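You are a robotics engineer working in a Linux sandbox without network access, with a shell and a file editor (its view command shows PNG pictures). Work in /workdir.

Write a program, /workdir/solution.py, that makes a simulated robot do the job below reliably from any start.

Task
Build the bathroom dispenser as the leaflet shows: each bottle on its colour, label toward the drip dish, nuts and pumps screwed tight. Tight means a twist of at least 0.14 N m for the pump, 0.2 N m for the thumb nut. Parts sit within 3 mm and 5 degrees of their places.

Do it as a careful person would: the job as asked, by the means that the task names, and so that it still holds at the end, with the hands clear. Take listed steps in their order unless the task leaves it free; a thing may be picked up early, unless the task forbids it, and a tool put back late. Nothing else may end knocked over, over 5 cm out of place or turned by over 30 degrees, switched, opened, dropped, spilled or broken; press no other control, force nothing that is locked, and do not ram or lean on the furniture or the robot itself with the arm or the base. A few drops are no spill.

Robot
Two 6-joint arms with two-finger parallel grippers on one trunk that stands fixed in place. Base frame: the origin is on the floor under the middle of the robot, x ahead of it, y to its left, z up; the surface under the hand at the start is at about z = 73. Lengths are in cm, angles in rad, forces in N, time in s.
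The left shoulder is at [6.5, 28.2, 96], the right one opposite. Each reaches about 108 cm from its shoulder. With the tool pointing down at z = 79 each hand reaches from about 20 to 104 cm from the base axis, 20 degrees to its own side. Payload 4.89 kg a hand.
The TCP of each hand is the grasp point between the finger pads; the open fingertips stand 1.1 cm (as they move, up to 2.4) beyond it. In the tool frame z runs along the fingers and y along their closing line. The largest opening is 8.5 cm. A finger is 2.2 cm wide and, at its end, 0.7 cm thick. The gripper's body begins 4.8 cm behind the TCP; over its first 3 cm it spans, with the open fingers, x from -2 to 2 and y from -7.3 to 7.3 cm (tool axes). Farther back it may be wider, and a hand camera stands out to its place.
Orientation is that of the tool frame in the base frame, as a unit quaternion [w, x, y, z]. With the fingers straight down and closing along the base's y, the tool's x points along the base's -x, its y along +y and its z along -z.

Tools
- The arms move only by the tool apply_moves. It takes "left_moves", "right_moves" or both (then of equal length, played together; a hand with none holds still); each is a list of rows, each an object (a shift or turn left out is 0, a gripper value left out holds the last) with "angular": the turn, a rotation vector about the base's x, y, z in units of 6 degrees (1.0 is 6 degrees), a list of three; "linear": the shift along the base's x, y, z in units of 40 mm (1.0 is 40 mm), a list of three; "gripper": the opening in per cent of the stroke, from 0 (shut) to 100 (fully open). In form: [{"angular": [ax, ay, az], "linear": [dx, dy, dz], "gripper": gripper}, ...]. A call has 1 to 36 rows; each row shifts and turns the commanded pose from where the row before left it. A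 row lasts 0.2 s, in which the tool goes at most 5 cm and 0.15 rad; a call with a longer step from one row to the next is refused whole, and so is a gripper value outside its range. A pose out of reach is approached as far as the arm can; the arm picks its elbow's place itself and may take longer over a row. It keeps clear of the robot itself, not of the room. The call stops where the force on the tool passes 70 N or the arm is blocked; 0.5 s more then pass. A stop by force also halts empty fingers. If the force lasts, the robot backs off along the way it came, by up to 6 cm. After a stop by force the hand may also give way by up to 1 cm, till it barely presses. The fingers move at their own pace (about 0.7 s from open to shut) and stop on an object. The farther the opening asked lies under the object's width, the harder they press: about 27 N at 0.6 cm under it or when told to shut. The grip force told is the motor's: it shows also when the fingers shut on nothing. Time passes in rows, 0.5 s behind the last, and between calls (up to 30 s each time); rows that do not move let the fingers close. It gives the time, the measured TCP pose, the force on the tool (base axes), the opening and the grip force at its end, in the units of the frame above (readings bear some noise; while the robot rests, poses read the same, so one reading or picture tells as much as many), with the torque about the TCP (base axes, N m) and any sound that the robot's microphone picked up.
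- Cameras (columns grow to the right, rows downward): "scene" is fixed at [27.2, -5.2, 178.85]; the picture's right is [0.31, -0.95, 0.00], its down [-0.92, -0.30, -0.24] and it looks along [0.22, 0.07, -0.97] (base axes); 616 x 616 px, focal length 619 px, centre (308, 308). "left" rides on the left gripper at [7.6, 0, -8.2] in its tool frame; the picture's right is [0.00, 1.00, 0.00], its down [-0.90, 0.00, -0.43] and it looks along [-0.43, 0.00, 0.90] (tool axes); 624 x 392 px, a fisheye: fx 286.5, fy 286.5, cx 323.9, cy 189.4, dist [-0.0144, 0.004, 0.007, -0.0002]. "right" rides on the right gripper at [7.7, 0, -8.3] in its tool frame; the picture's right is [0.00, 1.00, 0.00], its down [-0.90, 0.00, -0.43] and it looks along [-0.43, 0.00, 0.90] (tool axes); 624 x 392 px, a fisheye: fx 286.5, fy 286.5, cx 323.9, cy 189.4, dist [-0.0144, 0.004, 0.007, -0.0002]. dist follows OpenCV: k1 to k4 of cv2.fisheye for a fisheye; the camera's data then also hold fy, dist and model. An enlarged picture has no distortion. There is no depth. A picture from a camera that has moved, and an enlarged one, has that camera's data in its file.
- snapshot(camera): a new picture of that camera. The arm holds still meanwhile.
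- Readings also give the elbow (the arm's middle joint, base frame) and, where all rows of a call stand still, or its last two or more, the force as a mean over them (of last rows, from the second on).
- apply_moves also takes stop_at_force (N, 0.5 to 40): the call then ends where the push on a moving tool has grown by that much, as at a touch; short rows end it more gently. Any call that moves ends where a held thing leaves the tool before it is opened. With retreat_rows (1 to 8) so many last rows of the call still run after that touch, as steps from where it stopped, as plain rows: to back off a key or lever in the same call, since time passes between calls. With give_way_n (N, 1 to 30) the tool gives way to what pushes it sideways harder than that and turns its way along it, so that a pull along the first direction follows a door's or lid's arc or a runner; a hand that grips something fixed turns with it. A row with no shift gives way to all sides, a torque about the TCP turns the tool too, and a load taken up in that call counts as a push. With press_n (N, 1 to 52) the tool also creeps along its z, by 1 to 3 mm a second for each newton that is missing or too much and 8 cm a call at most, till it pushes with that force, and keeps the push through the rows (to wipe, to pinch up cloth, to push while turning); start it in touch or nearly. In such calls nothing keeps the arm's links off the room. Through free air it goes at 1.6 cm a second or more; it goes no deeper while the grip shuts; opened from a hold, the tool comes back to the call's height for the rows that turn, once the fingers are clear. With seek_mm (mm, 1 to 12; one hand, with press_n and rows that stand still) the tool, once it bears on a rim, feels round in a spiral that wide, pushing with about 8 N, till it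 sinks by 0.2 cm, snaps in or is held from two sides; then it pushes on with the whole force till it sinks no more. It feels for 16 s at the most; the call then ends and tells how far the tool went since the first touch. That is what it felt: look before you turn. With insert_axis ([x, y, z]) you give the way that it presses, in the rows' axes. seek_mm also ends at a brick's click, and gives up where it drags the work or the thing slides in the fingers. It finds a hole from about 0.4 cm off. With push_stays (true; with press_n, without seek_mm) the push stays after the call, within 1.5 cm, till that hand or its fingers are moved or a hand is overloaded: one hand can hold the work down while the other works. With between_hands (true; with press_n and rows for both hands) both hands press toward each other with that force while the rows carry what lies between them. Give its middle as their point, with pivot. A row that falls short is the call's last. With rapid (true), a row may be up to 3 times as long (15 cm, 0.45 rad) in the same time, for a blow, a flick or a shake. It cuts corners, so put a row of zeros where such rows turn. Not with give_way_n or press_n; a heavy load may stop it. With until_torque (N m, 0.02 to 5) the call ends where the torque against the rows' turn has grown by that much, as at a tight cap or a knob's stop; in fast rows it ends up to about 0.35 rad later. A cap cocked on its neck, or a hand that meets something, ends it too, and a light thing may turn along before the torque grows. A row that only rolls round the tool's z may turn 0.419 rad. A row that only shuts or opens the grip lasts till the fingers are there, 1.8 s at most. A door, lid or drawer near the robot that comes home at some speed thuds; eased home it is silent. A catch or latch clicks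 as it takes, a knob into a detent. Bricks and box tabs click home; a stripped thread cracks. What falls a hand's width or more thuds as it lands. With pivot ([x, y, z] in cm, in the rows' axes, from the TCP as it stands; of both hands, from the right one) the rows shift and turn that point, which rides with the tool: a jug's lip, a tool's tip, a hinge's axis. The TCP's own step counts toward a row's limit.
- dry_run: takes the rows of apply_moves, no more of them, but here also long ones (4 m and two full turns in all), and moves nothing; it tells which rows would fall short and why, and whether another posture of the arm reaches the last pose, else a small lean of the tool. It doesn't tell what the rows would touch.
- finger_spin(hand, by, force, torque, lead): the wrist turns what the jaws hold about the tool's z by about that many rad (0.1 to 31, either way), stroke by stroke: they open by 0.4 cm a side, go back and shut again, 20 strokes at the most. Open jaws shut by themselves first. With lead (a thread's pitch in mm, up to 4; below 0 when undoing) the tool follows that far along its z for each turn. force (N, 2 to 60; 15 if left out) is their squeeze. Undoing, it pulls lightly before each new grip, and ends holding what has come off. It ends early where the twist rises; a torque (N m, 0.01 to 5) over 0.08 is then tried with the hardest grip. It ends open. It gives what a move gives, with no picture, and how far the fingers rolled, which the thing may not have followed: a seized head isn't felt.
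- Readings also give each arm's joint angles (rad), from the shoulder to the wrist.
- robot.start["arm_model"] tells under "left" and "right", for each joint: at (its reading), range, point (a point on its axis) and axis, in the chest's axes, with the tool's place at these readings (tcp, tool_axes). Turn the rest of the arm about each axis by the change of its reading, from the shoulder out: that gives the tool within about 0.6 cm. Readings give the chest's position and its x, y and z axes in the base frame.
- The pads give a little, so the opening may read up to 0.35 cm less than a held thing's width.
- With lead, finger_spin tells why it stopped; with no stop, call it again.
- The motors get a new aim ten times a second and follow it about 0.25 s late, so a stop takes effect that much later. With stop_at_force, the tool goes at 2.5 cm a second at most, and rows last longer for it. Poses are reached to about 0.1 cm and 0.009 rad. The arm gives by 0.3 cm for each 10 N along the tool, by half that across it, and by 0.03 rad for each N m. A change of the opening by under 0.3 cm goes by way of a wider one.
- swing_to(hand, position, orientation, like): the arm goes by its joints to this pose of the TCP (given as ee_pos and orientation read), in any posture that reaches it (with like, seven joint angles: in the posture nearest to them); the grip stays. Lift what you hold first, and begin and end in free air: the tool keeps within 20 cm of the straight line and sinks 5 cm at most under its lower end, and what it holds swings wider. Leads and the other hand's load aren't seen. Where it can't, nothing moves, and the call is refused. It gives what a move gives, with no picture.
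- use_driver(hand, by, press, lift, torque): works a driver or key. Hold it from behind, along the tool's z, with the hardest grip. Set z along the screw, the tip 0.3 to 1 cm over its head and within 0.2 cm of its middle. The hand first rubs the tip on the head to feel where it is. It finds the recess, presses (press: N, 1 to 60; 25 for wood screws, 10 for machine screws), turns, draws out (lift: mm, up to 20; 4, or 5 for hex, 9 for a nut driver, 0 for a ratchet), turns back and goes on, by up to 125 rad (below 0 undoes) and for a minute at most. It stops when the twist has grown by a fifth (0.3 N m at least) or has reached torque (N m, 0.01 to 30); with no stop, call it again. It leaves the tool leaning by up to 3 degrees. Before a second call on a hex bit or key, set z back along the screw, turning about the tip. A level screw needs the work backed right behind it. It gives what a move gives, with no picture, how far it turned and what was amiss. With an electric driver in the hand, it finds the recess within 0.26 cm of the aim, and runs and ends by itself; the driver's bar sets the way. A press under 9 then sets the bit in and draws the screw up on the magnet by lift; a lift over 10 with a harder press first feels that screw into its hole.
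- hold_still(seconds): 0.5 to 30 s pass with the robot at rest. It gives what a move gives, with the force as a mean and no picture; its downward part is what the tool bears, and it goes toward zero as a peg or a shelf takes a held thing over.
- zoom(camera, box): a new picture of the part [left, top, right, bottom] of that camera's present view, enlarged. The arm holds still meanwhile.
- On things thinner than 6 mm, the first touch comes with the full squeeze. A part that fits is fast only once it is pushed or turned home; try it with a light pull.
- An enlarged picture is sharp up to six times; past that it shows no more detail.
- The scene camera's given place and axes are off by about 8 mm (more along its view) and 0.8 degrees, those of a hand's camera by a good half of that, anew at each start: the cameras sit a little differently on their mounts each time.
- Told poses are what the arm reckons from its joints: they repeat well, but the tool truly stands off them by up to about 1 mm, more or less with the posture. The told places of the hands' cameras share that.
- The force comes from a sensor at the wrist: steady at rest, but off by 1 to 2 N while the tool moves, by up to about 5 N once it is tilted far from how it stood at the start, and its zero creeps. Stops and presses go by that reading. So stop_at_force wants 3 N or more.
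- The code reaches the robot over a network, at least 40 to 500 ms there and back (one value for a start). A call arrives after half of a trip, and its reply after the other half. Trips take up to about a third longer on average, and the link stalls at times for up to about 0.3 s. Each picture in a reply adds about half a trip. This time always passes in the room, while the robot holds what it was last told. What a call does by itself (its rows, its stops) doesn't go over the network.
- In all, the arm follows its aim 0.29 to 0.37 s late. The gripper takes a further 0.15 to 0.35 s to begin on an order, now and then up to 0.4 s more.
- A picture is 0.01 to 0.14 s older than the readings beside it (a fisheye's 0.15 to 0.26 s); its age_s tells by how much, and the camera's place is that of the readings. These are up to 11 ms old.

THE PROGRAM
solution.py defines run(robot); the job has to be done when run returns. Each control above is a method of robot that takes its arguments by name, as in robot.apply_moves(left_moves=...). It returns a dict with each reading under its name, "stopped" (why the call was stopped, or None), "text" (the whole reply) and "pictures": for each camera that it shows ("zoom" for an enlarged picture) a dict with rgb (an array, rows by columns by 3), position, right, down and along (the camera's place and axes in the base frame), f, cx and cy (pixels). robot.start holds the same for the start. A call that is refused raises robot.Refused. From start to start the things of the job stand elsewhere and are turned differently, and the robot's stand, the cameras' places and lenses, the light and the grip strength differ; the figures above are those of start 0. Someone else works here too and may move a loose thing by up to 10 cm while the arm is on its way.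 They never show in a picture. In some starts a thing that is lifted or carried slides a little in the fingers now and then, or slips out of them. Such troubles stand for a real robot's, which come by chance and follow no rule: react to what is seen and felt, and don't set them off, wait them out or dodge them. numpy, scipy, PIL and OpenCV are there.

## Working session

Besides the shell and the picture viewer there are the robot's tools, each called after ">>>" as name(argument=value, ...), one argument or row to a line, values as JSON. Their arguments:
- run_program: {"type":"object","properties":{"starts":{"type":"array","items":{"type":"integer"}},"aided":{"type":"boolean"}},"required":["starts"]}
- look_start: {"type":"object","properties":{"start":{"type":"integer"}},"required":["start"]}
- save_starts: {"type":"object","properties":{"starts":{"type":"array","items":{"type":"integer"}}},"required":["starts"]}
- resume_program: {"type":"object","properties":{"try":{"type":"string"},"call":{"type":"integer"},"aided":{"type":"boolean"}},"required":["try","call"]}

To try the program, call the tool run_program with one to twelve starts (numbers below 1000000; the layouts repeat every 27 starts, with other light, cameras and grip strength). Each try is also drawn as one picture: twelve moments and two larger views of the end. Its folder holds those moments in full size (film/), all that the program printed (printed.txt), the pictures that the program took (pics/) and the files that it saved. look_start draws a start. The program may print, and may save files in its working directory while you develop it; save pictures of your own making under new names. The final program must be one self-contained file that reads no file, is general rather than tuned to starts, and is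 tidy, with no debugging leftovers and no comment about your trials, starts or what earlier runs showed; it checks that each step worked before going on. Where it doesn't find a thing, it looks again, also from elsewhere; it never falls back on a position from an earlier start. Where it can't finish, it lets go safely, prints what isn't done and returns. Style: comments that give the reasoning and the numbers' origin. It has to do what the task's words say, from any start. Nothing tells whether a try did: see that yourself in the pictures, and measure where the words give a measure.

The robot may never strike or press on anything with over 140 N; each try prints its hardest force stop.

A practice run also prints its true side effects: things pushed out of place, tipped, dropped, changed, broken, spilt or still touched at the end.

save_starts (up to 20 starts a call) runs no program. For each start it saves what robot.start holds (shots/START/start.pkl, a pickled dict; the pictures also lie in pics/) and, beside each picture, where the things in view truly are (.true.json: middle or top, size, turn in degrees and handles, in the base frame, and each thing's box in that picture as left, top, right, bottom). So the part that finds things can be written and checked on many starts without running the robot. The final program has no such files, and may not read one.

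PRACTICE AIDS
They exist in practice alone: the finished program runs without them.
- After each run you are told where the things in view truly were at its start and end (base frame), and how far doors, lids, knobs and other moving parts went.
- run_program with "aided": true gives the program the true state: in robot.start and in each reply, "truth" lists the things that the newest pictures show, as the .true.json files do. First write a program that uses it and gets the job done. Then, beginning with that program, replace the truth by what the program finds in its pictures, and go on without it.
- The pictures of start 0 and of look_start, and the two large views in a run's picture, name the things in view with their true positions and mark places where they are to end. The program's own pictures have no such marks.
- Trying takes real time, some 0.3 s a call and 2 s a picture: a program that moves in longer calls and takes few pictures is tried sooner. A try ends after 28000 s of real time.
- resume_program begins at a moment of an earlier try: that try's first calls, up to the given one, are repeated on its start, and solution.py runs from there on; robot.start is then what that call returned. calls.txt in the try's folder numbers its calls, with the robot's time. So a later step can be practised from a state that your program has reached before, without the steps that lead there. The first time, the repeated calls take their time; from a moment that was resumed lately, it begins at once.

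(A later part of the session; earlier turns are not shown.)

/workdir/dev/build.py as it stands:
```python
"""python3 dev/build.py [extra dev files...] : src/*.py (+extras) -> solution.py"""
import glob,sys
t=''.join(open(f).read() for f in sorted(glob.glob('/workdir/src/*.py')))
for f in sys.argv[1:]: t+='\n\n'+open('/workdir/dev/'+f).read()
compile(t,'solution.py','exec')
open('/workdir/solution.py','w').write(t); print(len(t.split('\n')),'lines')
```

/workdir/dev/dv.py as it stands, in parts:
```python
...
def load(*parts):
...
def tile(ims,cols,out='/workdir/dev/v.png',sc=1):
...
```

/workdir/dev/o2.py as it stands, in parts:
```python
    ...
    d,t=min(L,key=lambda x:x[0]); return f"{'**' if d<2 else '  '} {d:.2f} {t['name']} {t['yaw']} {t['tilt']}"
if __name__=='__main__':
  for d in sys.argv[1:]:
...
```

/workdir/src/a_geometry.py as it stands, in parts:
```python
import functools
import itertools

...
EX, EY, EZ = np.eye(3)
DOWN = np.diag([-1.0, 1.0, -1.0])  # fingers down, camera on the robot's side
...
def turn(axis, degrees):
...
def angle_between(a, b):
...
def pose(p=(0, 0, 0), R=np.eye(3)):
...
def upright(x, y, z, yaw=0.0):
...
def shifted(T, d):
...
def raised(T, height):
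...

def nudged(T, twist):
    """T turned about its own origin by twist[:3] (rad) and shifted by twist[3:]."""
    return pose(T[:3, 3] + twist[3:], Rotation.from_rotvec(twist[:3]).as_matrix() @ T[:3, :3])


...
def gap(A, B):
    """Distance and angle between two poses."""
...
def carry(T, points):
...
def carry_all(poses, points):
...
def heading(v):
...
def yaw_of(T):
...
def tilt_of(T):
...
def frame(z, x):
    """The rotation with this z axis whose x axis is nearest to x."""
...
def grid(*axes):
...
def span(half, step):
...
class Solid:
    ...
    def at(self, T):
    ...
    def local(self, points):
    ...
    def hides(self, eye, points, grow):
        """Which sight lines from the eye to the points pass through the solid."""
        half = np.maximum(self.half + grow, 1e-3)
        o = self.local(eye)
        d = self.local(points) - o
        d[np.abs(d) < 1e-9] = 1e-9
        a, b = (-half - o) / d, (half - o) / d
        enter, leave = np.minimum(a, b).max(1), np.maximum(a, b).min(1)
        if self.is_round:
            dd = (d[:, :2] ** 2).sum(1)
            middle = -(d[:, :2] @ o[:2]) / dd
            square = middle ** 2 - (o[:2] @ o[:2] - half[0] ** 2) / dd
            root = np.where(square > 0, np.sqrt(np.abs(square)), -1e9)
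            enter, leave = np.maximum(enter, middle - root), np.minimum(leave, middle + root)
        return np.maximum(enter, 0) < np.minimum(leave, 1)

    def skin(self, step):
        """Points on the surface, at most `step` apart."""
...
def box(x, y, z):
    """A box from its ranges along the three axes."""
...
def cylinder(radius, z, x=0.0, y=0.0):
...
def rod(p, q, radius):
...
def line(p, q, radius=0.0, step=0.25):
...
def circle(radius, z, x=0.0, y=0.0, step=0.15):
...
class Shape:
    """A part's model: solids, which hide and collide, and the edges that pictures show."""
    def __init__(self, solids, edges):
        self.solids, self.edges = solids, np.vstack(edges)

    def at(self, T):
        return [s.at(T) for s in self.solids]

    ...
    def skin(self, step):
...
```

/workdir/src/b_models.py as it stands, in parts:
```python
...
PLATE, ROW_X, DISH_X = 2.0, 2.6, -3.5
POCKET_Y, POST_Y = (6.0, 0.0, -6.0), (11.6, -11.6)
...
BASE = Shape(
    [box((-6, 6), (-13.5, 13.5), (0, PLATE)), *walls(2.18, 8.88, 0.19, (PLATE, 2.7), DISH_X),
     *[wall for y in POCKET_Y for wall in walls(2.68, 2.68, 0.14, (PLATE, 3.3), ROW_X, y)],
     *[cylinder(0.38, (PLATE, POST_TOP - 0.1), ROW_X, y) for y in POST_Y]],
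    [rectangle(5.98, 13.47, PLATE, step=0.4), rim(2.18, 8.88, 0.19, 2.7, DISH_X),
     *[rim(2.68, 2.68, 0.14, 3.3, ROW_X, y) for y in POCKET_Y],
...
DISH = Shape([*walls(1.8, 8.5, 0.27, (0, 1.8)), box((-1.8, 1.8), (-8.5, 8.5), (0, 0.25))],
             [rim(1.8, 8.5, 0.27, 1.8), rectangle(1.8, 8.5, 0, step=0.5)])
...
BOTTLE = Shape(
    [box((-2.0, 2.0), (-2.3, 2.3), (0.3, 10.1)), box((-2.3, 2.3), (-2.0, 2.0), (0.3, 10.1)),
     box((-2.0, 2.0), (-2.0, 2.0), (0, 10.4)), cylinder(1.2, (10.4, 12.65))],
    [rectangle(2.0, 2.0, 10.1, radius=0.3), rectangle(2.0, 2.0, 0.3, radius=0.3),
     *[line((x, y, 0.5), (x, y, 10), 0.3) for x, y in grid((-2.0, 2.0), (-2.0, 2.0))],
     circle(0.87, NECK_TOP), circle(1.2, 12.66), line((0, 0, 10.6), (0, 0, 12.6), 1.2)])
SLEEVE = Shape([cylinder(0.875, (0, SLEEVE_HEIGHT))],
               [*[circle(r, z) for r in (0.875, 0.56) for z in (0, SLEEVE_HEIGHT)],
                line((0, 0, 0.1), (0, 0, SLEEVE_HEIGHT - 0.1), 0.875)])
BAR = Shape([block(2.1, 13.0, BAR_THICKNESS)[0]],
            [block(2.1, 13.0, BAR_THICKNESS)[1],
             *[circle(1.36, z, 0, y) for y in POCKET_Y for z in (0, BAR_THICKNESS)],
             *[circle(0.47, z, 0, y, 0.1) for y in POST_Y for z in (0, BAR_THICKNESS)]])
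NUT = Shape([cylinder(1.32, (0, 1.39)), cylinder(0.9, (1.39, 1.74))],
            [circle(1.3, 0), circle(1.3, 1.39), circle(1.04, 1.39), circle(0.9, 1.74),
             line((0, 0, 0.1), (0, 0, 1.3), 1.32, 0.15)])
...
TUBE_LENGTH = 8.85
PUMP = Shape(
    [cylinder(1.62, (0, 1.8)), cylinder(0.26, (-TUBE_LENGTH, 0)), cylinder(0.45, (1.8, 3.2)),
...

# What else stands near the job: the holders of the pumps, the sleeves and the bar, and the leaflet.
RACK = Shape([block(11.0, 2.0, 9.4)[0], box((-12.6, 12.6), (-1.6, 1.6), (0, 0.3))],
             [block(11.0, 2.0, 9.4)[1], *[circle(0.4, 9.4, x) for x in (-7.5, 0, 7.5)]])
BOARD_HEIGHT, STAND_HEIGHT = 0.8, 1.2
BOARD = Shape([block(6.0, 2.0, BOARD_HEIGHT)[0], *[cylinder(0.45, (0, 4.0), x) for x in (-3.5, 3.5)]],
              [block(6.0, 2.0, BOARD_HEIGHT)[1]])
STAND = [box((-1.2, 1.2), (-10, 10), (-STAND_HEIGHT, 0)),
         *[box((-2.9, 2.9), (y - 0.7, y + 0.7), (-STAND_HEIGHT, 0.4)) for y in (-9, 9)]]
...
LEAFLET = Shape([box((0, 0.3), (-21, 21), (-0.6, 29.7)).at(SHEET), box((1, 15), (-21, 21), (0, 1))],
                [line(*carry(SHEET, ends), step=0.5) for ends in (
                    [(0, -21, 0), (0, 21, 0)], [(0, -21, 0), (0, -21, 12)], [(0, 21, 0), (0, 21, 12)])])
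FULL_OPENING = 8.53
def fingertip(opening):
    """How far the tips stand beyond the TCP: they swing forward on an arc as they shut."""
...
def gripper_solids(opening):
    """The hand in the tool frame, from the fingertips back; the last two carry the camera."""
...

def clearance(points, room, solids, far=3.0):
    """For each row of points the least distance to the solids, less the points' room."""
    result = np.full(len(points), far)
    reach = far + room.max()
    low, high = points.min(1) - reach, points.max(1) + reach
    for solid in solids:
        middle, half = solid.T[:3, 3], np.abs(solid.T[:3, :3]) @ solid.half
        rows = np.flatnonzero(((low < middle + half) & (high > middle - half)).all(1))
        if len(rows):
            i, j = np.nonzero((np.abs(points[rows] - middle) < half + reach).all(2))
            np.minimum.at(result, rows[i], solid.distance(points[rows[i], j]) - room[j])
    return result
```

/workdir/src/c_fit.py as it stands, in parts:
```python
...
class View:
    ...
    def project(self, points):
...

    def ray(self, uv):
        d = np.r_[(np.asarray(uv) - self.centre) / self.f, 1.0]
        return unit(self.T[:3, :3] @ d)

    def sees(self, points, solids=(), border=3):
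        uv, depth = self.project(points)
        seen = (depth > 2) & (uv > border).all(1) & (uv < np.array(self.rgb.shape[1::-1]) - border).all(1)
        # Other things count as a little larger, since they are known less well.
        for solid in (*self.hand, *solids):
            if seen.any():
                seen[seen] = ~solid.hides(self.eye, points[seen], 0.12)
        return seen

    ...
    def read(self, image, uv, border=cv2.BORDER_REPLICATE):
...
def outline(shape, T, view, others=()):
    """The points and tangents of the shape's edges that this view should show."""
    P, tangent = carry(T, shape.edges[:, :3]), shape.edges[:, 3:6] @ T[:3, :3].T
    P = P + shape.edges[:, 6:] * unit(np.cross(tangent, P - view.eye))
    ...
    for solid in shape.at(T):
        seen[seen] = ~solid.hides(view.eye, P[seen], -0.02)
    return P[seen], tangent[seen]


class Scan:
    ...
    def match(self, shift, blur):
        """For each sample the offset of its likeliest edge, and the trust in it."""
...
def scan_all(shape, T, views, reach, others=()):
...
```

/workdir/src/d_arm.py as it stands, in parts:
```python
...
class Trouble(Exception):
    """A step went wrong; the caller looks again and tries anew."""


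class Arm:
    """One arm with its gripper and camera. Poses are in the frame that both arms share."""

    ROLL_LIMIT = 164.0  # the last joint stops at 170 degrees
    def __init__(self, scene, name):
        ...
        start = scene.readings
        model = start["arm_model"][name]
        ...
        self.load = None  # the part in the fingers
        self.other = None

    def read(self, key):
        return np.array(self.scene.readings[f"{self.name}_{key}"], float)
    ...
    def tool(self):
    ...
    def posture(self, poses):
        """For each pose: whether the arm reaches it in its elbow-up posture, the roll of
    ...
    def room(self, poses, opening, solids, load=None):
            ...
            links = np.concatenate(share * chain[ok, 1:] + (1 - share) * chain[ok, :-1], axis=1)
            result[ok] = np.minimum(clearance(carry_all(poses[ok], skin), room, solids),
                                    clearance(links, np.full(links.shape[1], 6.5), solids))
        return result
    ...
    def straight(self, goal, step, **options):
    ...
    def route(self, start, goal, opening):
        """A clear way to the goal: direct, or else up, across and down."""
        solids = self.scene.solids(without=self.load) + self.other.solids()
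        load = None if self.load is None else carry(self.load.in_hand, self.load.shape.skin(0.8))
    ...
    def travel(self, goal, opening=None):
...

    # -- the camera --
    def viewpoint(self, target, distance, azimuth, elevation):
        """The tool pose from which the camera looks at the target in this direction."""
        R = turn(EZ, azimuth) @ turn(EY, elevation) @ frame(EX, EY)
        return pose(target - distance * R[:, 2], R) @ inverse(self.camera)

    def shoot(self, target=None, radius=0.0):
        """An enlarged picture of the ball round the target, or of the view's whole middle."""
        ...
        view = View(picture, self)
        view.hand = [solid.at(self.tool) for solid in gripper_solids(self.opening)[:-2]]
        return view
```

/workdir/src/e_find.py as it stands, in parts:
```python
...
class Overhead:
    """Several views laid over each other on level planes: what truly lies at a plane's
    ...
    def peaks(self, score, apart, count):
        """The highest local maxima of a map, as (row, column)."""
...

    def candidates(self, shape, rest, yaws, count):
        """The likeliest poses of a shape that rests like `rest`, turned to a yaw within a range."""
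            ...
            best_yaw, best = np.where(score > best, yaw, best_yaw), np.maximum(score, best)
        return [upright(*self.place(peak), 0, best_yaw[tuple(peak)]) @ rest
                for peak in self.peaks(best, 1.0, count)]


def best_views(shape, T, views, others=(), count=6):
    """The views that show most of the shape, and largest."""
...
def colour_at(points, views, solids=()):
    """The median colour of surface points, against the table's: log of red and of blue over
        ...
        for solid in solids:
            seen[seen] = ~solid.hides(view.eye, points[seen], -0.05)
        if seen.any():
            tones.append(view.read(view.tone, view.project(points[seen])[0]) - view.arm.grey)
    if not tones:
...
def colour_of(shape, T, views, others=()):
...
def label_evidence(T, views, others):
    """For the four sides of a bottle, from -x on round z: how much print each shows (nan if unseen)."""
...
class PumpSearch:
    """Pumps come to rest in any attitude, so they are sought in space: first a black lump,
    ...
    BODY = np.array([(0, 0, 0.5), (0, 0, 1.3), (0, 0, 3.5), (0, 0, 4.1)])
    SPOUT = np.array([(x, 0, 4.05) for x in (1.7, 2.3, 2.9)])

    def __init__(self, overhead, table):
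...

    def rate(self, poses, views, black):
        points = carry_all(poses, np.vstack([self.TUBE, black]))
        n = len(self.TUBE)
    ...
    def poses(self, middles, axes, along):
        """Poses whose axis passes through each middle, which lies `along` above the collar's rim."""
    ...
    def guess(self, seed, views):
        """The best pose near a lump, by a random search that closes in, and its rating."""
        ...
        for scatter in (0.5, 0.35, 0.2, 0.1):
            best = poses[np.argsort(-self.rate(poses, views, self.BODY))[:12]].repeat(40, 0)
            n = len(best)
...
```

View /workdir/dev/v.png

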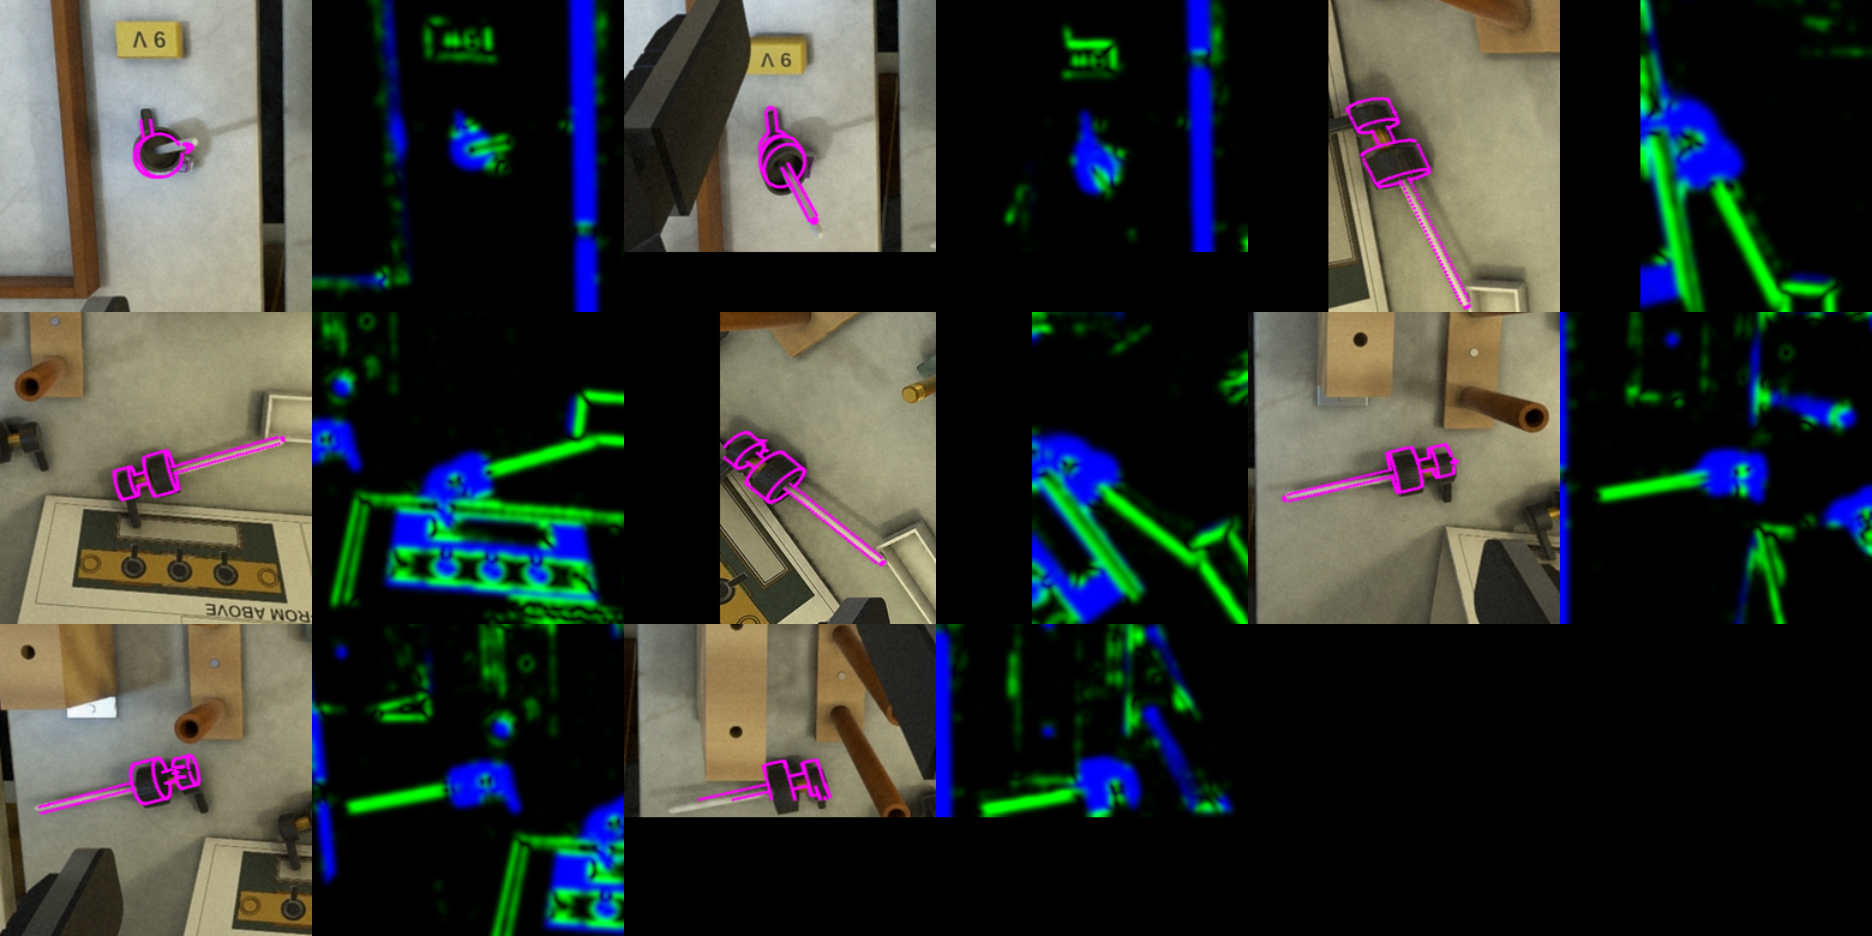

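```bash
cd /workdir; python3 - <<'E'
p='/workdir/src/b_models.py'; s=open(p).read()
a=s.index("PUMP = Shape("); b=s.index("# What else stands")
s=s[:a]+'''PUMP_SOLIDS = [cylinder(1.62, (0, 1.8)), cylinder(0.26, (-TUBE_LENGTH, 0)), cylinder(0.45, (1.8, 3.2)),
               cylinder(1.18, (3.2, 4.4)), rod((1.1, 0, 4.05), (3.35, 0, 4.05), 0.38)]
PUMP_BODY = Shape(PUMP_SOLIDS[:-1], [
    line((0, 0, -8.6), (0, 0, 0), 0.26), circle(0.15, -TUBE_LENGTH), circle(1.62, 0), circle(1.62, 1.8),
    line((0, 0, 0.1), (0, 0, 1.7), 1.62, 0.15), line((0, 0, 1.9), (0, 0, 3.1), 0.45, 0.15),
    circle(1.18, 3.2), circle(1.18, 4.4), line((0, 0, 3.3), (0, 0, 4.3), 1.18, 0.15)])
SPOUT = Shape(PUMP_SOLIDS, [line((1.2, 0, 4.05), (3.2, 0, 4.05), 0.38, 0.1),
                            line((3.35, -0.25, 4.05), (3.35, 0.25, 4.05), step=0.1),
                            line((3.35, 0, 3.8), (3.35, 0, 4.3), step=0.1)])
PUMP = Shape(PUMP_SOLIDS, [PUMP_BODY.edges, SPOUT.edges])

'''+s[b:]
a=s.index("BOARD = Shape("); b=s.index("STAND = ")
s=s[:a]+'''BOARD = [box((-6, 6), (-2, 2), (-BOARD_HEIGHT, 0)), *[cylinder(0.45, (0, PEG_HEIGHT), x) for x in (-3.5, 3.5)]]
'''+s[b:]
s=s.replace("BOARD_HEIGHT, STAND_HEIGHT = 0.8, 1.2","BOARD_HEIGHT, PEG_HEIGHT, STAND_HEIGHT = 0.8, 4.0, 1.2")
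s=s.replace("def clearance(points, room, solids, far=3.0):","def clearance(points, solids, room=0.0, far=3.0):").replace("    result = np.full(len(points), far)\n","    result, room = np.full(len(points), far), np.broadcast_to(room, points.shape[1])\n")
open(p,'w').write(s)

p='/workdir/src/a_geometry.py'; s=open(p).read()
s=s.replace('''def nudged(T, twist):''','''def backed(T, distance):
    """A tool pose drawn back along the fingers."""
    return shifted(T, -distance * T[:3, 2])


def nudged(T, twist):''')
s=s.replace('''        self.solids, self.edges = solids, np.vstack(edges)
''','''        self.solids, self.edges = solids, np.vstack(edges)
        low, high = self.skin(1.0).min(0), self.skin(1.0).max(0)
        self.middle, self.radius = (low + high) / 2, np.linalg.norm(high - low) / 2
''')
s=s.replace('''        half = np.maximum(self.half + grow, 1e-3)
        o = self.local(eye)
        d = self.local(points) - o
''','''        half = np.maximum(self.half + grow, 1e-3)
        o = self.local(eye)
        d = self.local(points) - o
        if ((o > half) & (d.min(0) + o > half) | (o < -half) & (d.max(0) + o < -half)).any():
            return np.zeros(len(d), bool)
''')
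open(p,'w').write(s)

p='/workdir/src/c_fit.py'; s=open(p).read()
s=s.replace('''        seen[seen] = ~solid.hides(view.eye, P[seen], -0.02)''','''        if seen.any():
            seen[seen] = ~solid.hides(view.eye, P[seen], -0.02)''')
a=s.index("    def ray(self, uv):"); b=s.index("    def sees(")
s=s[:a]+s[b:]
open(p,'w').write(s)

p='/workdir/src/e_find.py'; s=open(p).read()
s=s.replace('''            seen[seen] = ~solid.hides(view.eye, points[seen], -0.05)''','''            if seen.any():
                seen[seen] = ~solid.hides(view.eye, points[seen], -0.05)''')
s=s.replace('''    SPOUT = np.array([(x, 0, 4.05) for x in (1.7, 2.3, 2.9)])
''','')
s=s.replace("def rate(self, poses, views, black):","def rate(self, poses, views):").replace("np.vstack([self.TUBE, black])","np.vstack([self.TUBE, self.BODY])").replace("self.rate(poses, views, self.BODY)","self.rate(poses, views)")
a=s.index("        T = poses[self.rate(poses, views).argmax()]")
s=s[:a]+'''        rating = self.rate(poses, views)
        return poses[rating.argmax()], rating.max()

    def guesses(self, others):
        """Poses and ratings for all the lumps, the best first."""
        found = []
        for seed in self.seeds:
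            views = [view for view in self.overhead.views if view.sees(seed[None] + 0.8 * EZ, others)[0]]
            views.sort(key=lambda view: np.linalg.norm(view.eye - seed))
            if len(views) > 1:
                found.append(self.guess(seed, views[:7]))
        return sorted(found, key=lambda guess: -guess[1])


def turn_spout(T, views, others):
    """The pump turned about its axis to where the pictures show the spout."""
    def borne_out(spin):
        scans = scan_all(SPOUT, T @ upright(0, 0, 0, spin), views, 0.3, others)
        return sum((scan.match(np.zeros(scan.count), 0.12)[1] - 0.3).sum() for scan in scans)

    return T @ upright(0, 0, 0, max(range(0, 360, 8), key=borne_out))


def fit_pump(T, views, others):
    for search in ((2, 2, 0, 0.2, 0.2, 0.8), (1, 1, 0, 0.2, 0.2, 0.2)):
        T, _ = fit(PUMP_BODY, T, views, (4, 4, 0, 0.4, 0.4, 0.5), search, others, T[:3, :3])
    T = turn_spout(T, views, others)
    return fit(PUMP, T, views, (2, 2, 8, 0.2, 0.2, 0.2), None, others, T[:3, :3])
'''
s+='''

def calibrate(base, views, arms):
    """Find both cameras' mounts and both arms' offsets from views of the base; return its pose.

    The base is fitted in each view alone, which tells where some marks on it lie in that
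    picture. One base pose and the arms' errors then have to explain all the pictures.
    """
    marks = np.vstack([grid((-6, 6), (-13.5, 0, 13.5), (PLATE,)), grid((ROW_X,), POST_Y, (9,))])
    # The base's shift and yaw; then for each arm the errors that the robot's description gives.
    prior = np.r_[5, 5, 2, 0.1, np.tile([0.02] * 3 + [1.0] * 3 + [0.07] * 3, 2)]

    def apply(x):
        for arm, errors in zip(arms, x[4:].reshape(2, 9)):
            arm.mount, arm.offset = nudged(np.eye(4), errors[:6]), errors[6:].copy()
        return nudged(base, np.r_[0, 0, x[3], x[:3]])

    def misfit(x):
        points = carry(apply(x), marks)
        return np.concatenate([(view.project(points)[0] - uv).ravel() for view, uv in seen] + [x / prior])

    x = np.zeros(len(prior))
    for search in ((0, 0, 0, 1.6, 1.6, 1.6), (0, 0, 0, 0.4, 0.4, 0), None):
        T = apply(x)
        fits = [(view, *fit(BASE, T, [view], np.ones(6), search)) for view in views]
        seen = [(view, view.project(carry(F, marks))[0]) for view, F, share in fits if share > 0.4]
        x = least_squares(misfit, x, loss="soft_l1", x_scale=prior).x
    if any(sum(view.arm is arm for view, _ in seen) < 3 for arm in arms):
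        raise Trouble("the cameras did not see enough of the base")
    return apply(x)
'''
open(p,'w').write(s)

p='/workdir/src/d_arm.py'; s=open(p).read()
s=s.replace("clearance(carry_all(poses[ok], skin), room, solids)","clearance(carry_all(poses[ok], skin), solids, room)").replace("clearance(links, np.full(links.shape[1], 6.5), solids)","clearance(links, solids, 6.5)")
s=s.replace('''    def viewpoint(self, target, distance, azimuth, elevation):
        """The tool pose from which the camera looks at the target in this direction."""
        R = turn(EZ, azimuth) @ turn(EY, elevation) @ frame(EX, EY)
''','''    def viewpoint(self, target, distance, azimuth, elevation, facing=None):
        """The tool pose from which the camera looks at the target in this direction,
        with the hand turned to face that way or another."""
        right = turn(EZ, azimuth if facing is None else facing) @ EY
        R = frame(turn(EZ, azimuth) @ turn(EY, elevation) @ EX, right)
''')
s=s.replace('''        view.hand = [solid.at(self.tool) for solid in gripper_solids(self.opening)[:-2]]
''','''        view.hand = [solid.at(self.tool) for solid in gripper_solids(self.opening)[:-2]] + self.other.solids()
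''')
open(p,'w').write(s)
E
cat > src/f_scene.py <<'E'


# ----------------------------------------------------------------------------
# What is on the table
# ----------------------------------------------------------------------------
Grasp = collections.namedtuple("Grasp", "T width cost")  # T: the tool in the part's frame


def grasps(width, places, spins, leans, insets, cost=0.0):
    """Grasps that close on a place in the part, which lies `inset` behind the fingertips.

    The fingers point down the part's z, leaned about their closing line and spun about z.
    Earlier places and insets are the better ones.
    """
    return [Grasp(pose(place, turn(EZ, spin) @ turn(EY, lean) @ DOWN) @ pose((0, 0, inset - fingertip(width))),
                  width, cost + 0.25 * i + 0.25 * j + abs(lean) / 60)
            for i, place in enumerate(places) for j, inset in enumerate(insets)
            for spin in spins for lean in leans]


class Kind:
    """A sort of thing: its model, how many there are, and how to know and to hold it.

    `rests` has the poses over the table in which it may be found, the usual one first, each
    with the range of yaws that look different. `colours` bounds the values of colour_at.
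    """

    def __init__(self, name, shape, count, rests, colours, holds=()):
        self.name, self.shape, self.count, self.rests, self.grasps = name, shape, count, rests, holds
        self.colours = np.array(colours, float).T

    def looks_like(self, colour):
        return bool(((self.colours[0] <= colour) & (colour <= self.colours[1])).all())


def lying(shape, height, spin=0.0, tilt=90.0):
    R = turn(EY, tilt) @ turn(EZ, spin)
    return pose(height * EZ - (R @ shape.middle) * (1, 1, 0), R)


PALE = ((-0.15, 0.15), (-0.3, 0.2), (-0.6, 0.6))
BRASS = ((-0.05, 0.5), (-1.0, -0.1), (-1.0, 0.6))
WOOD = ((0.03, 0.7), (-0.8, 0.1), (-1.3, 0.3))
BLACK = ((-0.2, 0.2), (-0.3, 0.35), (-2.5, -0.4))
ANY_COLOUR = ((-2, 2), (-2, 2), (-1.2, 1))
KINDS = {kind.name: kind for kind in (
    Kind("leaflet", LEAFLET, 1, [(pose(), (-30, 30))], PALE),
    Kind("rack", RACK, 1, [(pose(), (0, 180))], WOOD),
    Kind("bar", BAR, 1, [(upright(0, 0, STAND_HEIGHT), (-90, 90)), (pose(), (-90, 90))], BRASS,
         grasps(4.2, [(0, y, 0.4) for y in (0, 1.5, -1.5, 3, -3)], (-90, 90), (0, -10, 10), (0.7, 0.25))),
    Kind("bottle", BOTTLE, 3, [(pose(), (0, 90)), (lying(BOTTLE, 2.3), (0, 360))], ANY_COLOUR,
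         grasps(4.6, [(0, 0, 9.2), (0, 0, 8.0)], range(0, 360, 90), range(-60, 61, 15), (1.5,))
         + grasps(2.4, [(0, 0, 11.6)], range(0, 360, 15), (0, -15, 15), (0.9,), cost=2.0)),
    Kind("sleeve", SLEEVE, 2, [(upright(0, 0, BOARD_HEIGHT), (0, 0)), (lying(SLEEVE, 0.875), (0, 180))], WOOD,
         grasps(1.75, [(0, 0, 9.0)], range(0, 360, 15), (0, -20, 20, -45, 45, -60, 60), (1.5, 0.4, -0.1))),
    Kind("dish", DISH, 1, [(pose(), (0, 180))], PALE,
         grasps(3.6, [(0, y, 1.4) for y in (0, 1.5, -1.5, 3, -3, 4.5, -4.5, 6, -6)], (-90, 90),
                (0, -12, 12, -25, 25), (0.5, 0.2, -0.1))),
    Kind("pump", PUMP, 3, [(lying(PUMP, 1.7, spin, 97), (0, 360)) for spin in (90, -90, 135, -135, 180)], BLACK,
         grasps(3.25, [(0, 0, 0.95), (0, 0, 1.2)], range(0, 360, 6), (0, *range(-155, 156, 10)), (0.85, 0.6))),
    Kind("nut", NUT, 2, [(pose(), (0, 0)), (lying(NUT, 1.32), (0, 360))], BRASS,
         grasps(2.62, [(0, 0, 0.75)], range(0, 360, 15), (0, -10, 10, -20, 20, -32, 32, -45, 45),
                (0.5, 0.25, 0.0, -0.25))))}

SEEN = 0.42  # true fits have 0.5 to 0.9 of their outline borne out, false ones under 0.35
BLANKET = 18.0  # what has not been looked at is taken to be this tall


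class Part:
    def __init__(self, kind, T):
        self.kind, self.shape, self.T = kind, kind.shape, T
        self.in_hand = self.width = None  # its pose in the tool frame, and the grip's width
        self.placed = False
        self.pocket = None  # for a bottle: the pocket of its colour
        self.known = False  # whether a bottle's label or a pump's attitude has been made sure of

    @property
    def solids(self):
        return self.shape.at(self.T)

    @property
    def middle(self):
        return carry(self.T, self.shape.middle)


class Scene:
    """The robot's picture of the table, and the ways to bring it up to date."""

    # The area that is searched, round the base: as far as the table and the arms allow.
    LOW, HIGH = np.array([-26, -54, 0]), np.array([34, 50, 0])

    def __init__(self, robot):
        self.robot, self.readings = robot, robot.start
        self.table = 73.0  # as the robot's description says; calibration refines it
        self.base = self.pocket_colours = self.bare = None
        self.parts, self.fixtures, self.hints, self.views = [], [], [], []
        self.unseen = [box((25, 150), (-200, 200), (0, self.table + BLANKET))]
        self.arms = left, right = Arm(self, "left"), Arm(self, "right")
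        left.other, right.other = right, left

    def things(self, *without):
        solids = [] if self.base is None else BASE.at(self.base)
        return solids + self.fixtures + [solid for part in self.parts for solid in part.solids
                                         if part not in without and part.in_hand is None]

    def ground(self):
        return [box((20, 150), (-200, 200), (0, self.table)), *self.unseen]

    def loose(self, kind=None):
        return [part for part in self.parts
                if part.kind.grasps and not part.placed and kind in (None, part.kind)]

    # -- getting started --
    def find_base(self):
        for arm in self.arms:
            arm.straight(raised(arm.tool, max(self.table + 38 - arm.tool[2, 3], 0.1)), 4.0, opening=FULL_OPENING)
        for x, y in ((62, 10), (72, 0), (52, 25), (75, 25)):
            for arm in self.arms:
                target = np.array([x, arm.side * y, self.table])
                arm.other.park()
                try:
                    arm.travel(arm.viewpoint(target, 50, -15 * arm.side, 72))
                except Trouble:
                    continue
                view = arm.shoot()
                guesses = Overhead([view], target - 30, target + 30).candidates(
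                    BASE, upright(0, 0, self.table), (-45, 45), 3)
                # The camera may sit over 1 cm off along its view, hence the search in height.
                T, share = max((fit(BASE, T, [view], (0, 0, 2, 1, 1, 1), (0, 0, 1.5, 0.4, 0.4, 1.5))
                                for T in guesses), key=lambda found: found[1], default=(None, 0))
                if share > 0.52:  # a fit that is one pocket off gets up to 0.5
                    self.base = shifted(T, (self.table - T[2, 3]) * EZ)
                    return
        raise Trouble("the base is nowhere to be seen")

    def tour(self, arm, stops):
        """A wide picture from each stop: (place relative to the base, distance, azimuth, elevation)."""
        views = []
        for place, distance, azimuth, elevation in stops:
            # Out of reach from straight above, a place is seen at a slant.
            for slant in (0, 10, 20, 30):
                T = arm.viewpoint(self.base[:3, 3] + place, distance + 0.2 * slant, azimuth, elevation - slant)
                if arm.route(arm.tool, T, FULL_OPENING):
                    arm.travel(T, FULL_OPENING)
                    views.append(arm.shoot())
                    break
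        return views

    def sweep(self, arm, turned=0):
        """Views that cover the arm's half of the table, each spot from several sides."""
        return self.tour(arm, [((x, arm.side * y, 0), 42, -arm.side * turned, 84)
                               for x, y in ((-5, 15), (17, 15), (17, 37), (-5, 37))])

    def survey(self):
        self.find_base()
        close, wide = [], []
        # Yaw parts the camera's sideways error from the base's place, and slant its error along the view.
        for arm in sorted(self.arms, key=lambda arm: abs(arm.tool[1, 3])):
            arm.other.park()
            close += self.tour(arm, [((0, 0, 4), distance, -arm.side * azimuth, elevation)
                                     for distance, azimuth, elevation in
                                     ((36, 90, 65), (42, 40, 50), (38, 0, 85), (36, -60, 70), (40, -100, 80))])
            wide += self.sweep(arm)
            tones = np.vstack([view.tone[::8, ::8].reshape(-1, 3) for view in close + wide if view.arm is arm])
            arm.grey = np.median(tones[tones[:, 1] > np.median(tones[:, 1])], axis=0)  # the paler half is table
        self.base = calibrate(self.base, close, self.arms)
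        self.table = self.base[2, 3]
        self.pocket_colours = [colour_at(carry(self.base, grid(ROW_X + span(1.5, 0.5), y + span(1.5, 0.5), [PLATE])),
                                         close, BASE.at(self.base)) for y in POCKET_Y]
        low, high = self.base[:3, 3] + self.LOW, self.base[:3, 3] + self.HIGH
        overhead = self.update(close + wide, low, high)
        self.unseen = [box((25, 150), y, (0, self.table + BLANKET)) for y in ((-200, low[1] - 4), (high[1] + 6, 200))]
        # The holders stay when the parts are taken off them.
        sleeves = [part.T[:3, 3] for part in self.loose(KINDS["sleeve"]) if tilt_of(part.T) < 10]
        if len(sleeves) == 2:
            board = upright(*np.mean(sleeves, axis=0), heading(sleeves[1] - sleeves[0]))
            self.fixtures += [solid.at(board) for solid in BOARD]
        for part in self.loose(KINDS["bar"]):
            if part.T[2, 3] > self.table + STAND_HEIGHT / 2:
                self.fixtures += [solid.at(part.T) for solid in STAND]
        self.bare = overhead.bare_places(self.table, self.things())

    # -- keeping up to date --
    def refit(self, part, views, reach=0.5):
        """Check a resting part against new views; True if it is still there, None if they can't tell."""
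        others = self.things(part)
        views = best_views(part.shape, part.T, views, others)
        shown = sum(len(outline(part.shape, part.T, view, others)[0]) for view in views)
        if shown < 0.2 * len(part.shape.edges):
            return None
        tip = 1.5 if part.kind.name == "pump" else 0
        T, share = fit(part.shape, part.T, views, (tip, tip, 3, 0.3, 0.3, 0.05),
                       (0, 0, 0, reach, reach, 0), others)
        if share < SEEN or not part.kind.looks_like(colour_of(part.shape, T, views, others)):
            return False
        part.T = T
        return True

    def check(self, views):
        """Forget the loose parts that are no longer where they were; tell whether there were any."""
        gone = [part for part in self.loose() if part.in_hand is None and self.refit(part, views) is False]
        for part in gone:
            self.forget(part)
        return bool(gone)

    def forget(self, part):
        self.parts.remove(part)
        self.hints.insert(0, (part.kind, part.middle))

    def missing(self, kind):
        return kind.count - sum(part.kind is kind for part in self.parts)

    def admit(self, kind, T, share, views):
        """Take a fitted candidate as a part if it has the colour and is in nothing else's place."""
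        others = self.things()
        if share < SEEN or (self.missing(kind) <= 0):
            return
        colour = colour_of(kind.shape, T, views, others)
        inside = [solid.distance(carry(T, kind.shape.skin(1.0))) < -0.25 for solid in others]
        if not kind.looks_like(colour) or np.any(inside, axis=0).mean() > 0.15:
            return
        part = Part(kind, T)
        if kind.name == "bottle":
            part.pocket = int(np.argmin([np.linalg.norm((colour - c)[:2]) for c in self.pocket_colours]))
            if any(other.pocket == part.pocket for other in self.parts):
                return
        self.parts.append(part)

    def update(self, views, low, high):
        """Look for all that is missing in an area, the large things first: they hide the small."""
        self.views = views
        overhead = Overhead(views, low, high)
        for usual in (True, False):
            for kind in KINDS.values():
                if self.missing(kind) and kind.name != "pump":
                    self.seek(kind, kind.rests[:1] if usual else kind.rests[1:], overhead)
                elif self.missing(kind) and usual:
                    self.seek_pumps(overhead)
        return overhead

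    def seek(self, kind, rests, overhead):
        others, found = self.things(), []
        for rest, yaws in rests:
            for T in overhead.candidates(kind.shape, raised(rest, self.table), yaws, others, kind.count + 3):
                views = best_views(kind.shape, T, overhead.views, others)
                found.append((*fit(kind.shape, T, views, (0, 0, 3, 0.3, 0.3, 0.05), (0, 0, 1.5, 0.25, 0.25, 0),
                                   others), views))
        for T, share, views in sorted(found, key=lambda f: -f[1]):
            self.admit(kind, T, share, views)

    def seek_pumps(self, overhead):
        kind = KINDS["pump"]
        for T, rating in PumpSearch(overhead, self.table).guesses(self.things())[:12]:
            taken = any(gap(T, part.T)[0] < 2.5 for part in self.parts if part.kind is kind)
            if self.missing(kind) and rating > 0.03 and not taken:
                others = self.things()
                views = best_views(PUMP, T, overhead.views, others)
                count = len(self.parts)
                self.admit(kind, *fit_pump(T, views, others), views)
                if len(self.parts) == count and rating > 0.1:
                    self.hints.append((kind, T[:3, 3]))

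    def look_round(self, points, radius, count=3, distance=30.0, without=()):
        """Views of some points from directions well apart, by the arm that is nearer."""
        target, views = points.mean(0), []
        things = self.things(*without)
        arms = sorted(self.arms, key=lambda arm: (arm.load is not None, -arm.side * (target[1] - self.base[1, 3])))
        for arm in arms:
            arm.other.park()
            while len(views) < count:
                facing = heading(-arm.tool[:3, 0])
                options = [arm.viewpoint(target, distance + extra, azimuth, elevation, face)
                           for azimuth in range(0, 360, 45) for elevation in (78, 60, 45)
                           for face in (facing, 0, -60 * arm.side) for extra in (0, 8)]
                scored = []
                for T in itertools.compress(options, arm.posture(options)[0]):
                    eye = (T @ arm.camera)[:3, 3]
                    hidden = np.any([solid.hides(eye, points, 0.1) for solid in things], axis=0).mean()
                    apart = min([angle_between(eye - target, view.eye - target) for view in views] + [40])
                    scored.append((3 * hidden - apart / 40 + np.dot(gap(arm.tool, T), (0.006, 0.004)), T))
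                scored.sort(key=lambda option: option[0])
                T = next((T for _, T in scored[:40] if arm.route(arm.tool, T, FULL_OPENING)), None)
                if T is None:
                    break
                arm.travel(T, FULL_OPENING if arm.load is None else None)
                views.append(arm.shoot(target, radius))
            if len(views) >= count:
                break
        return views

    def search_near(self, place):
        # Someone may have moved a thing by 10 cm, and a dropped one rolls.
        views = self.look_round(np.array([[*place[:2], max(place[2], self.table + 3)]]), 22, 4, 36)
        self.check(views)
        self.update(views, place - 20, place + 20)

    def search_everywhere(self, turned):
        views = []
        for arm in self.arms:
            arm.other.park()
            views += self.sweep(arm, turned) + self.tour(arm, [((2, 0, 0), 40, 0, 75)])
        self.check(views)
        self.update(views, self.base[:3, 3] + self.LOW, self.base[:3, 3] + self.HIGH)

    def find(self, kind, pocket=None):
        """The loose parts of a kind. Whatever has gone missing is sought first, as it may be in
        the way: where it was last or was half seen, then everywhere, from new sides."""
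        def wanted():
            return [part for part in self.loose(kind) if part.pocket == pocket]

        for turned in (40, -40, None):
            for _ in range(4):
                self.hints = [hint for hint in self.hints if self.missing(hint[0])]
                if self.hints:
                    self.search_near(self.hints.pop(0)[1])
            self.hints = []
            if wanted():
                return wanted()
            if turned is not None:
                self.search_everywhere(turned)
        raise Failure(f"no {kind.name} is to be found")

    def inspect(self, part):
        """Make sure of what the grasp depends on: a pump's attitude, a bottle's label."""
        if part.kind.name == "pump" and not part.known:
            others = self.things(part)
            views = self.look_round(carry(part.T, np.outer((0.9, 3.8, -3), EZ)), 10, without=[part])
            T, share = fit_pump(part.T, views, others)
            if share < SEEN:
                self.forget(part)
                raise Trouble("the pump is not where it was")
            part.T = T
        if part.kind.name == "bottle" and not part.known:
            self.read_label(part, self.views)
        part.known = True

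    def read_label(self, part, views):
        """Turn the bottle's frame so that its label is on -x."""
        others = self.things(part)
        for side in (None, 0, 1, 2, 3):
            if side is not None:
                if not np.isnan(evidence[side]) and np.nanmax(evidence) < 0.018:
                    continue
                face = carry(part.T @ upright(0, 0, 0, 90 * side), grid([-2.5], (-1.5, 1.5), (3, 8)))
                views = views + self.look_round(face, 8, 1)
                if self.refit(part, views[-1:]) is False:
                    self.forget(part)
                    raise Trouble("the bottle is not where it was")
            # Print gives 0.025 and more, a blank side under 0.01.
            evidence = label_evidence(part.T, views, others)
            printed, blank = evidence > 0.018, evidence < 0.012
            if printed.sum() == 1 or blank.sum() == 3:
                break
        if np.isnan(evidence).all():
            raise Trouble("the label is not to be seen")
        side = np.argmin(blank) if blank.sum() == 3 else np.nanargmax(evidence)
        part.T = part.T @ upright(0, 0, 0, 90 * side)
E
python3 - <<'E'
p='/workdir/src/a_geometry.py'; s=open(p).read()
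s=s.replace("import functools\n","import collections\nimport functools\n")
open(p,'w').write(s)
p='/workdir/src/e_find.py'; s=open(p).read()
s=s.replace("def candidates(self, shape, rest, yaws, count):","def candidates(self, shape, rest, yaws, others, count):")
s=s.replace('''        return [upright(*self.place(peak), 0, best_yaw[tuple(peak)]) @ rest
                for peak in self.peaks(best, 1.0, count)]
''','''        poses = [upright(*self.place(peak), 0, best_yaw[tuple(peak)]) @ rest
                 for peak in self.peaks(best, 1.0, count + 25)]
        return [T for T in poses if not overlaps(shape, T, others)][:count]

    def bare_places(self, table, things):
        """Places, 2 cm apart, where the table shows and has no edge, gap or strange thing on it."""
        places = np.c_[self.low + grid(*[np.arange(0, n * self.CELL, 2.0) for n in self.size])]
        places = np.c_[places, np.full(len(places), table)]
        plain, count = np.zeros(len(places)), np.zeros(len(places))
        for view in self.views:
            seen = view.sees(places + 0.2 * EZ, things, border=8)
            if seen.any():
                tone = view.read(view.tone, view.project(places[seen])[0]) - view.arm.grey
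                plain[seen] += (np.ptp(tone, axis=1) < 0.25) & (tone[:, 1] > -0.55)
                count += seen
        # Where a known part stands there is table too, once the part is gone.
        covered = clearance(places[:, None], things) < 1.5
        return places[covered | (plain > 0.7 * count)]
''')
s=s.replace('''def best_views(''','''def overlaps(shape, T, solids):
    """Whether a good share of the shape would lie in or right on other things."""
    points = carry(T, shape.skin(1.0))
    return (clearance(points[:, None], solids, far=0.5) < 0.05).mean() > 0.45


def best_views(''')
open(p,'w').write(s)
p='/workdir/src/f_scene.py'; s=open(p).read()
s=s.replace("BASE, upright(0, 0, self.table), (-45, 45), 3)","BASE, upright(0, 0, self.table), (-45, 45), [], 3)")
s=s.replace('''        inside = [solid.distance(carry(T, kind.shape.skin(1.0))) < -0.25 for solid in others]
        if not kind.looks_like(colour) or np.any(inside, axis=0).mean() > 0.15:''','''        if not kind.looks_like(colour) or overlaps(kind.shape, T, others):''')
open(p,'w').write(s)
p='/workdir/src/d_arm.py'; s=open(p).read()
s=s.replace('''    """A step went wrong; the caller looks again and tries anew."""
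''','''    """A step went wrong; the caller looks again and tries anew."""


class Failure(Exception):
    """A step cannot be done."""
''')
s=s.replace("solids = self.scene.solids(without=self.load) + self.other.solids()","solids = self.scene.ground() + self.scene.things() + self.other.solids()")
s=s.replace("        self.other = None\n","        self.other = None\n        self.aim = None  # the camera's remaining error as it watches from the parking place\n")
s=s.replace('''    # -- the camera --
''','''    def parking_place(self):
        """Beside the base and out of the other arm's way, with a side view of the space above it."""
        if self.scene.base is None:
            return pose(self.root + (32, 8 * self.side, 16), DOWN)
        return self.viewpoint(self.scene.base[:3, 3] + (ROW_X, 0, 15), 50, -70 * self.side, 30)

    def park(self):
        if max(gap(self.tool, self.parking_place())) > 3:
            self.travel(self.parking_place(), FULL_OPENING if self.load is None else None)
            self.aim = None

    # -- the camera --
''')
s+='''
    def watch(self, target, radius):
        """A picture from the parking place. At this distance the arm's own small errors
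        would count, so the view is first set right on the base."""
        self.park()
        base = self.scene.base
        if self.aim is None:
            T, share = fit(BASE, base, [self.shoot(base[:3, 3] + 5 * EZ, 16)], (0, 0, 0, 0.15, 0.15, 0.15),
                           (0, 0, 0, 0.25, 0.25, 0), [s for part in self.scene.parts for s in part.solids])
            self.aim = (base - T)[:3, 3] * (share > 0.35)
        view = self.shoot(target, radius)
        view.told = shifted(view.told, self.aim)
        return view
'''
open(p,'w').write(s)
E
cat > dev/wrap.py <<'E'
# ---- dev wrapper: records replies, logs to a file, can replay a recorded try up to a call ----
import pickle as _pk, time as _t, os as _os, builtins as _b, traceback as _tb
REPLAY = globals().get('REPLAY')   # (folder, number of calls) or None
_log = None
def print(*a):
    _b.print(*a, file=_log, flush=True) if _log else _b.print(*a)
class _End(BaseException): pass
class _Rec:
    def __init__(s, robot):
        s.r = robot; s.Refused = robot.Refused; s.n = 0; s.old = []; s.t0 = _t.time(); s.truth = {}; s.clock = 0
        s.out = open('rec.pkl', 'wb'); s.start = robot.start
        if REPLAY:
            with open(REPLAY[0] + '/rec.pkl', 'rb') as f:
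                s.start = _pk.load(f)
                try:
                    while len(s.old) < REPLAY[1]: s.old.append(_pk.load(f))
                except EOFError: pass
        _pk.dump(s.start, s.out); s.note(s.start)
    def note(s, r):
        if r.get('truth'): s.last_truth = r['truth']
        for t in r.get('truth', []): s.truth[(t['name'], tuple(np.round(np.array(t['centre']) / 2)))] = t
    def __getattr__(s, name):
        def call(**k):
            if s.n < len(s.old):
                nm, k0, r = s.old[s.n]
                if nm != name: print('REPLAY DIVERGES at', s.n + 1, nm, name); raise _End()
                keep = r
                r = {**r, 'pictures': {c: {**p, 'rgb': cv2.imdecode(p['rgb'], 1)} for c, p in r.get('pictures', {}).items()}}
            else:
                r = getattr(s.r, name)(**k)
                keep = {**r, 'pictures': {c: {**p, 'rgb': cv2.imencode('.png', p['rgb'])[1]} for c, p in r.get('pictures', {}).items()}}
            s.n += 1; _pk.dump((name, k, keep), s.out); s.out.flush(); s.note(r); s.clock = r.get('clock', s.clock)
            if name != 'zoom':
                h = k.get('hand') or ('left' if 'left_moves' in k else 'right')
                o = {a: b for a, b in k.items() if not a.endswith('moves') and a != 'hand'}
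                print(f"   [{s.n}] {s.clock:.0f}s/{_t.time()-s.t0:.0f}r {name[:6]} {h[0]} n{len(k.get(h+'_moves',[]))} {o or ''} p{r[h+'_ee_pos']} F{r[h+'_contact_force']} Tz{r[h+'_torque'][2]} op{r[h+'_opening']}/{r[h+'_grip_force']} {r['stopped'] or ''}",
                      *[l for l in r['text'].split('\n') if l and not l.startswith(('left', 'right', 'chest', 'clock', 'truth'))])
            else: print(f"   [{s.n}] zoom {k['camera'][0]}")
            return r
        return call
_fit = fit
_names = {id(v): k for k, v in list(globals().items()) if isinstance(v, Shape)}
VERBOSE = globals().get('VERBOSE', 1)
def fit(shape, T, views, *a, **k):
    F, share = _fit(shape, T, views, *a, **k)
    if VERBOSE and shape not in (PUMP_BODY,) and (share > .3 or VERBOSE > 1 or len(views) < 3):
        print(f"      fit {_names.get(id(shape))} v{len(views)} s{share:.2f} {F[:3,3].round(2)} yaw {yaw_of(F):.1f} tilt {tilt_of(F):.1f} d {(F-T)[:3,3].round(2)} {gap(F,T)[1]:.1f}")
    return F, share
_run = run
def run(robot):
    global _log
    np.set_printoptions(precision=2, suppress=True, linewidth=200)
    _log = open('log.txt', 'w'); r = _Rec(robot); globals()['REC'] = r
    try: _run(r)
    except _End: pass
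    except Exception: print(_tb.format_exc()); _b.print(_tb.format_exc()[-600:])
    _pk.dump(list(r.truth.values()), open('truth.pkl', 'wb'))
    _b.print(f'real {_t.time()-r.t0:.0f} cpu {_t.process_time():.0f}', *[l.strip() for l in open('log.txt') if l.startswith(('!', 'Not', 'The'))][-6:], sep='\n')
E
cat > dev/replay.py <<'E'
"""python3 dev/replay.py runs/NNN [calls] : run solution.py offline on the recorded replies (log in /tmp/replay/log.txt)"""
import sys,os
def replay(d,n=10**6,src='/workdir/solution.py',pre=None,**kw):
    d=os.path.abspath(d); G={'REPLAY':(d,n),**kw}; cwd=os.getcwd()
    w=f'/tmp/replay/{os.path.basename(d)}'; os.makedirs(w,exist_ok=True); os.chdir(w)
    exec(compile(open(src).read(),src,'exec'),G); G['REPLAY']=(d,n)
    class Fake:
        start=None
        class Refused(Exception): pass
        def __getattr__(s,n): raise G['_End']()
    S=G['Scene']; init=S.__init__
    def keep(self,r): G['SC']=self; init(self,r)
    S.__init__=keep
    if pre: pre(G)
    G['run'](Fake()); os.chdir(cwd); G['_log']=None; return G
if __name__=='__main__': replay(sys.argv[1],*map(int,sys.argv[2:]))
E
cat > dev/s2.py <<'E'
def run(robot):
    sc=Scene(robot); sc.survey()
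    for p in sc.parts: print(p.kind.name,p.T[:3,3],round(yaw_of(p.T)),round(tilt_of(p.T)),p.pocket)
    print('! missing',{k.name:sc.missing(k) for k in KINDS.values() if sc.missing(k)},len(sc.hints))
    sc.find(KINDS['pump'])
    for p in sc.loose():
        sc.inspect(p); print(p.kind.name,p.T[:3,3],round(yaw_of(p.T)),round(tilt_of(p.T)),p.pocket)
    print('! missing',{k.name:sc.missing(k) for k in KINDS.values() if sc.missing(k)},len(sc.hints))
    import pickle
    pickle.dump((sc.base,[(p.kind.name,p.T,p.pocket) for p in sc.parts],sc.bare),open('scene.pkl','wb'))
E
python3 dev/build.py s2.py wrap.py; python3 -c "
import time;t=time.time();exec(open('solution.py').read());print(time.time()-t)"
```

```text
1492 lines
0.7405133247375488
```

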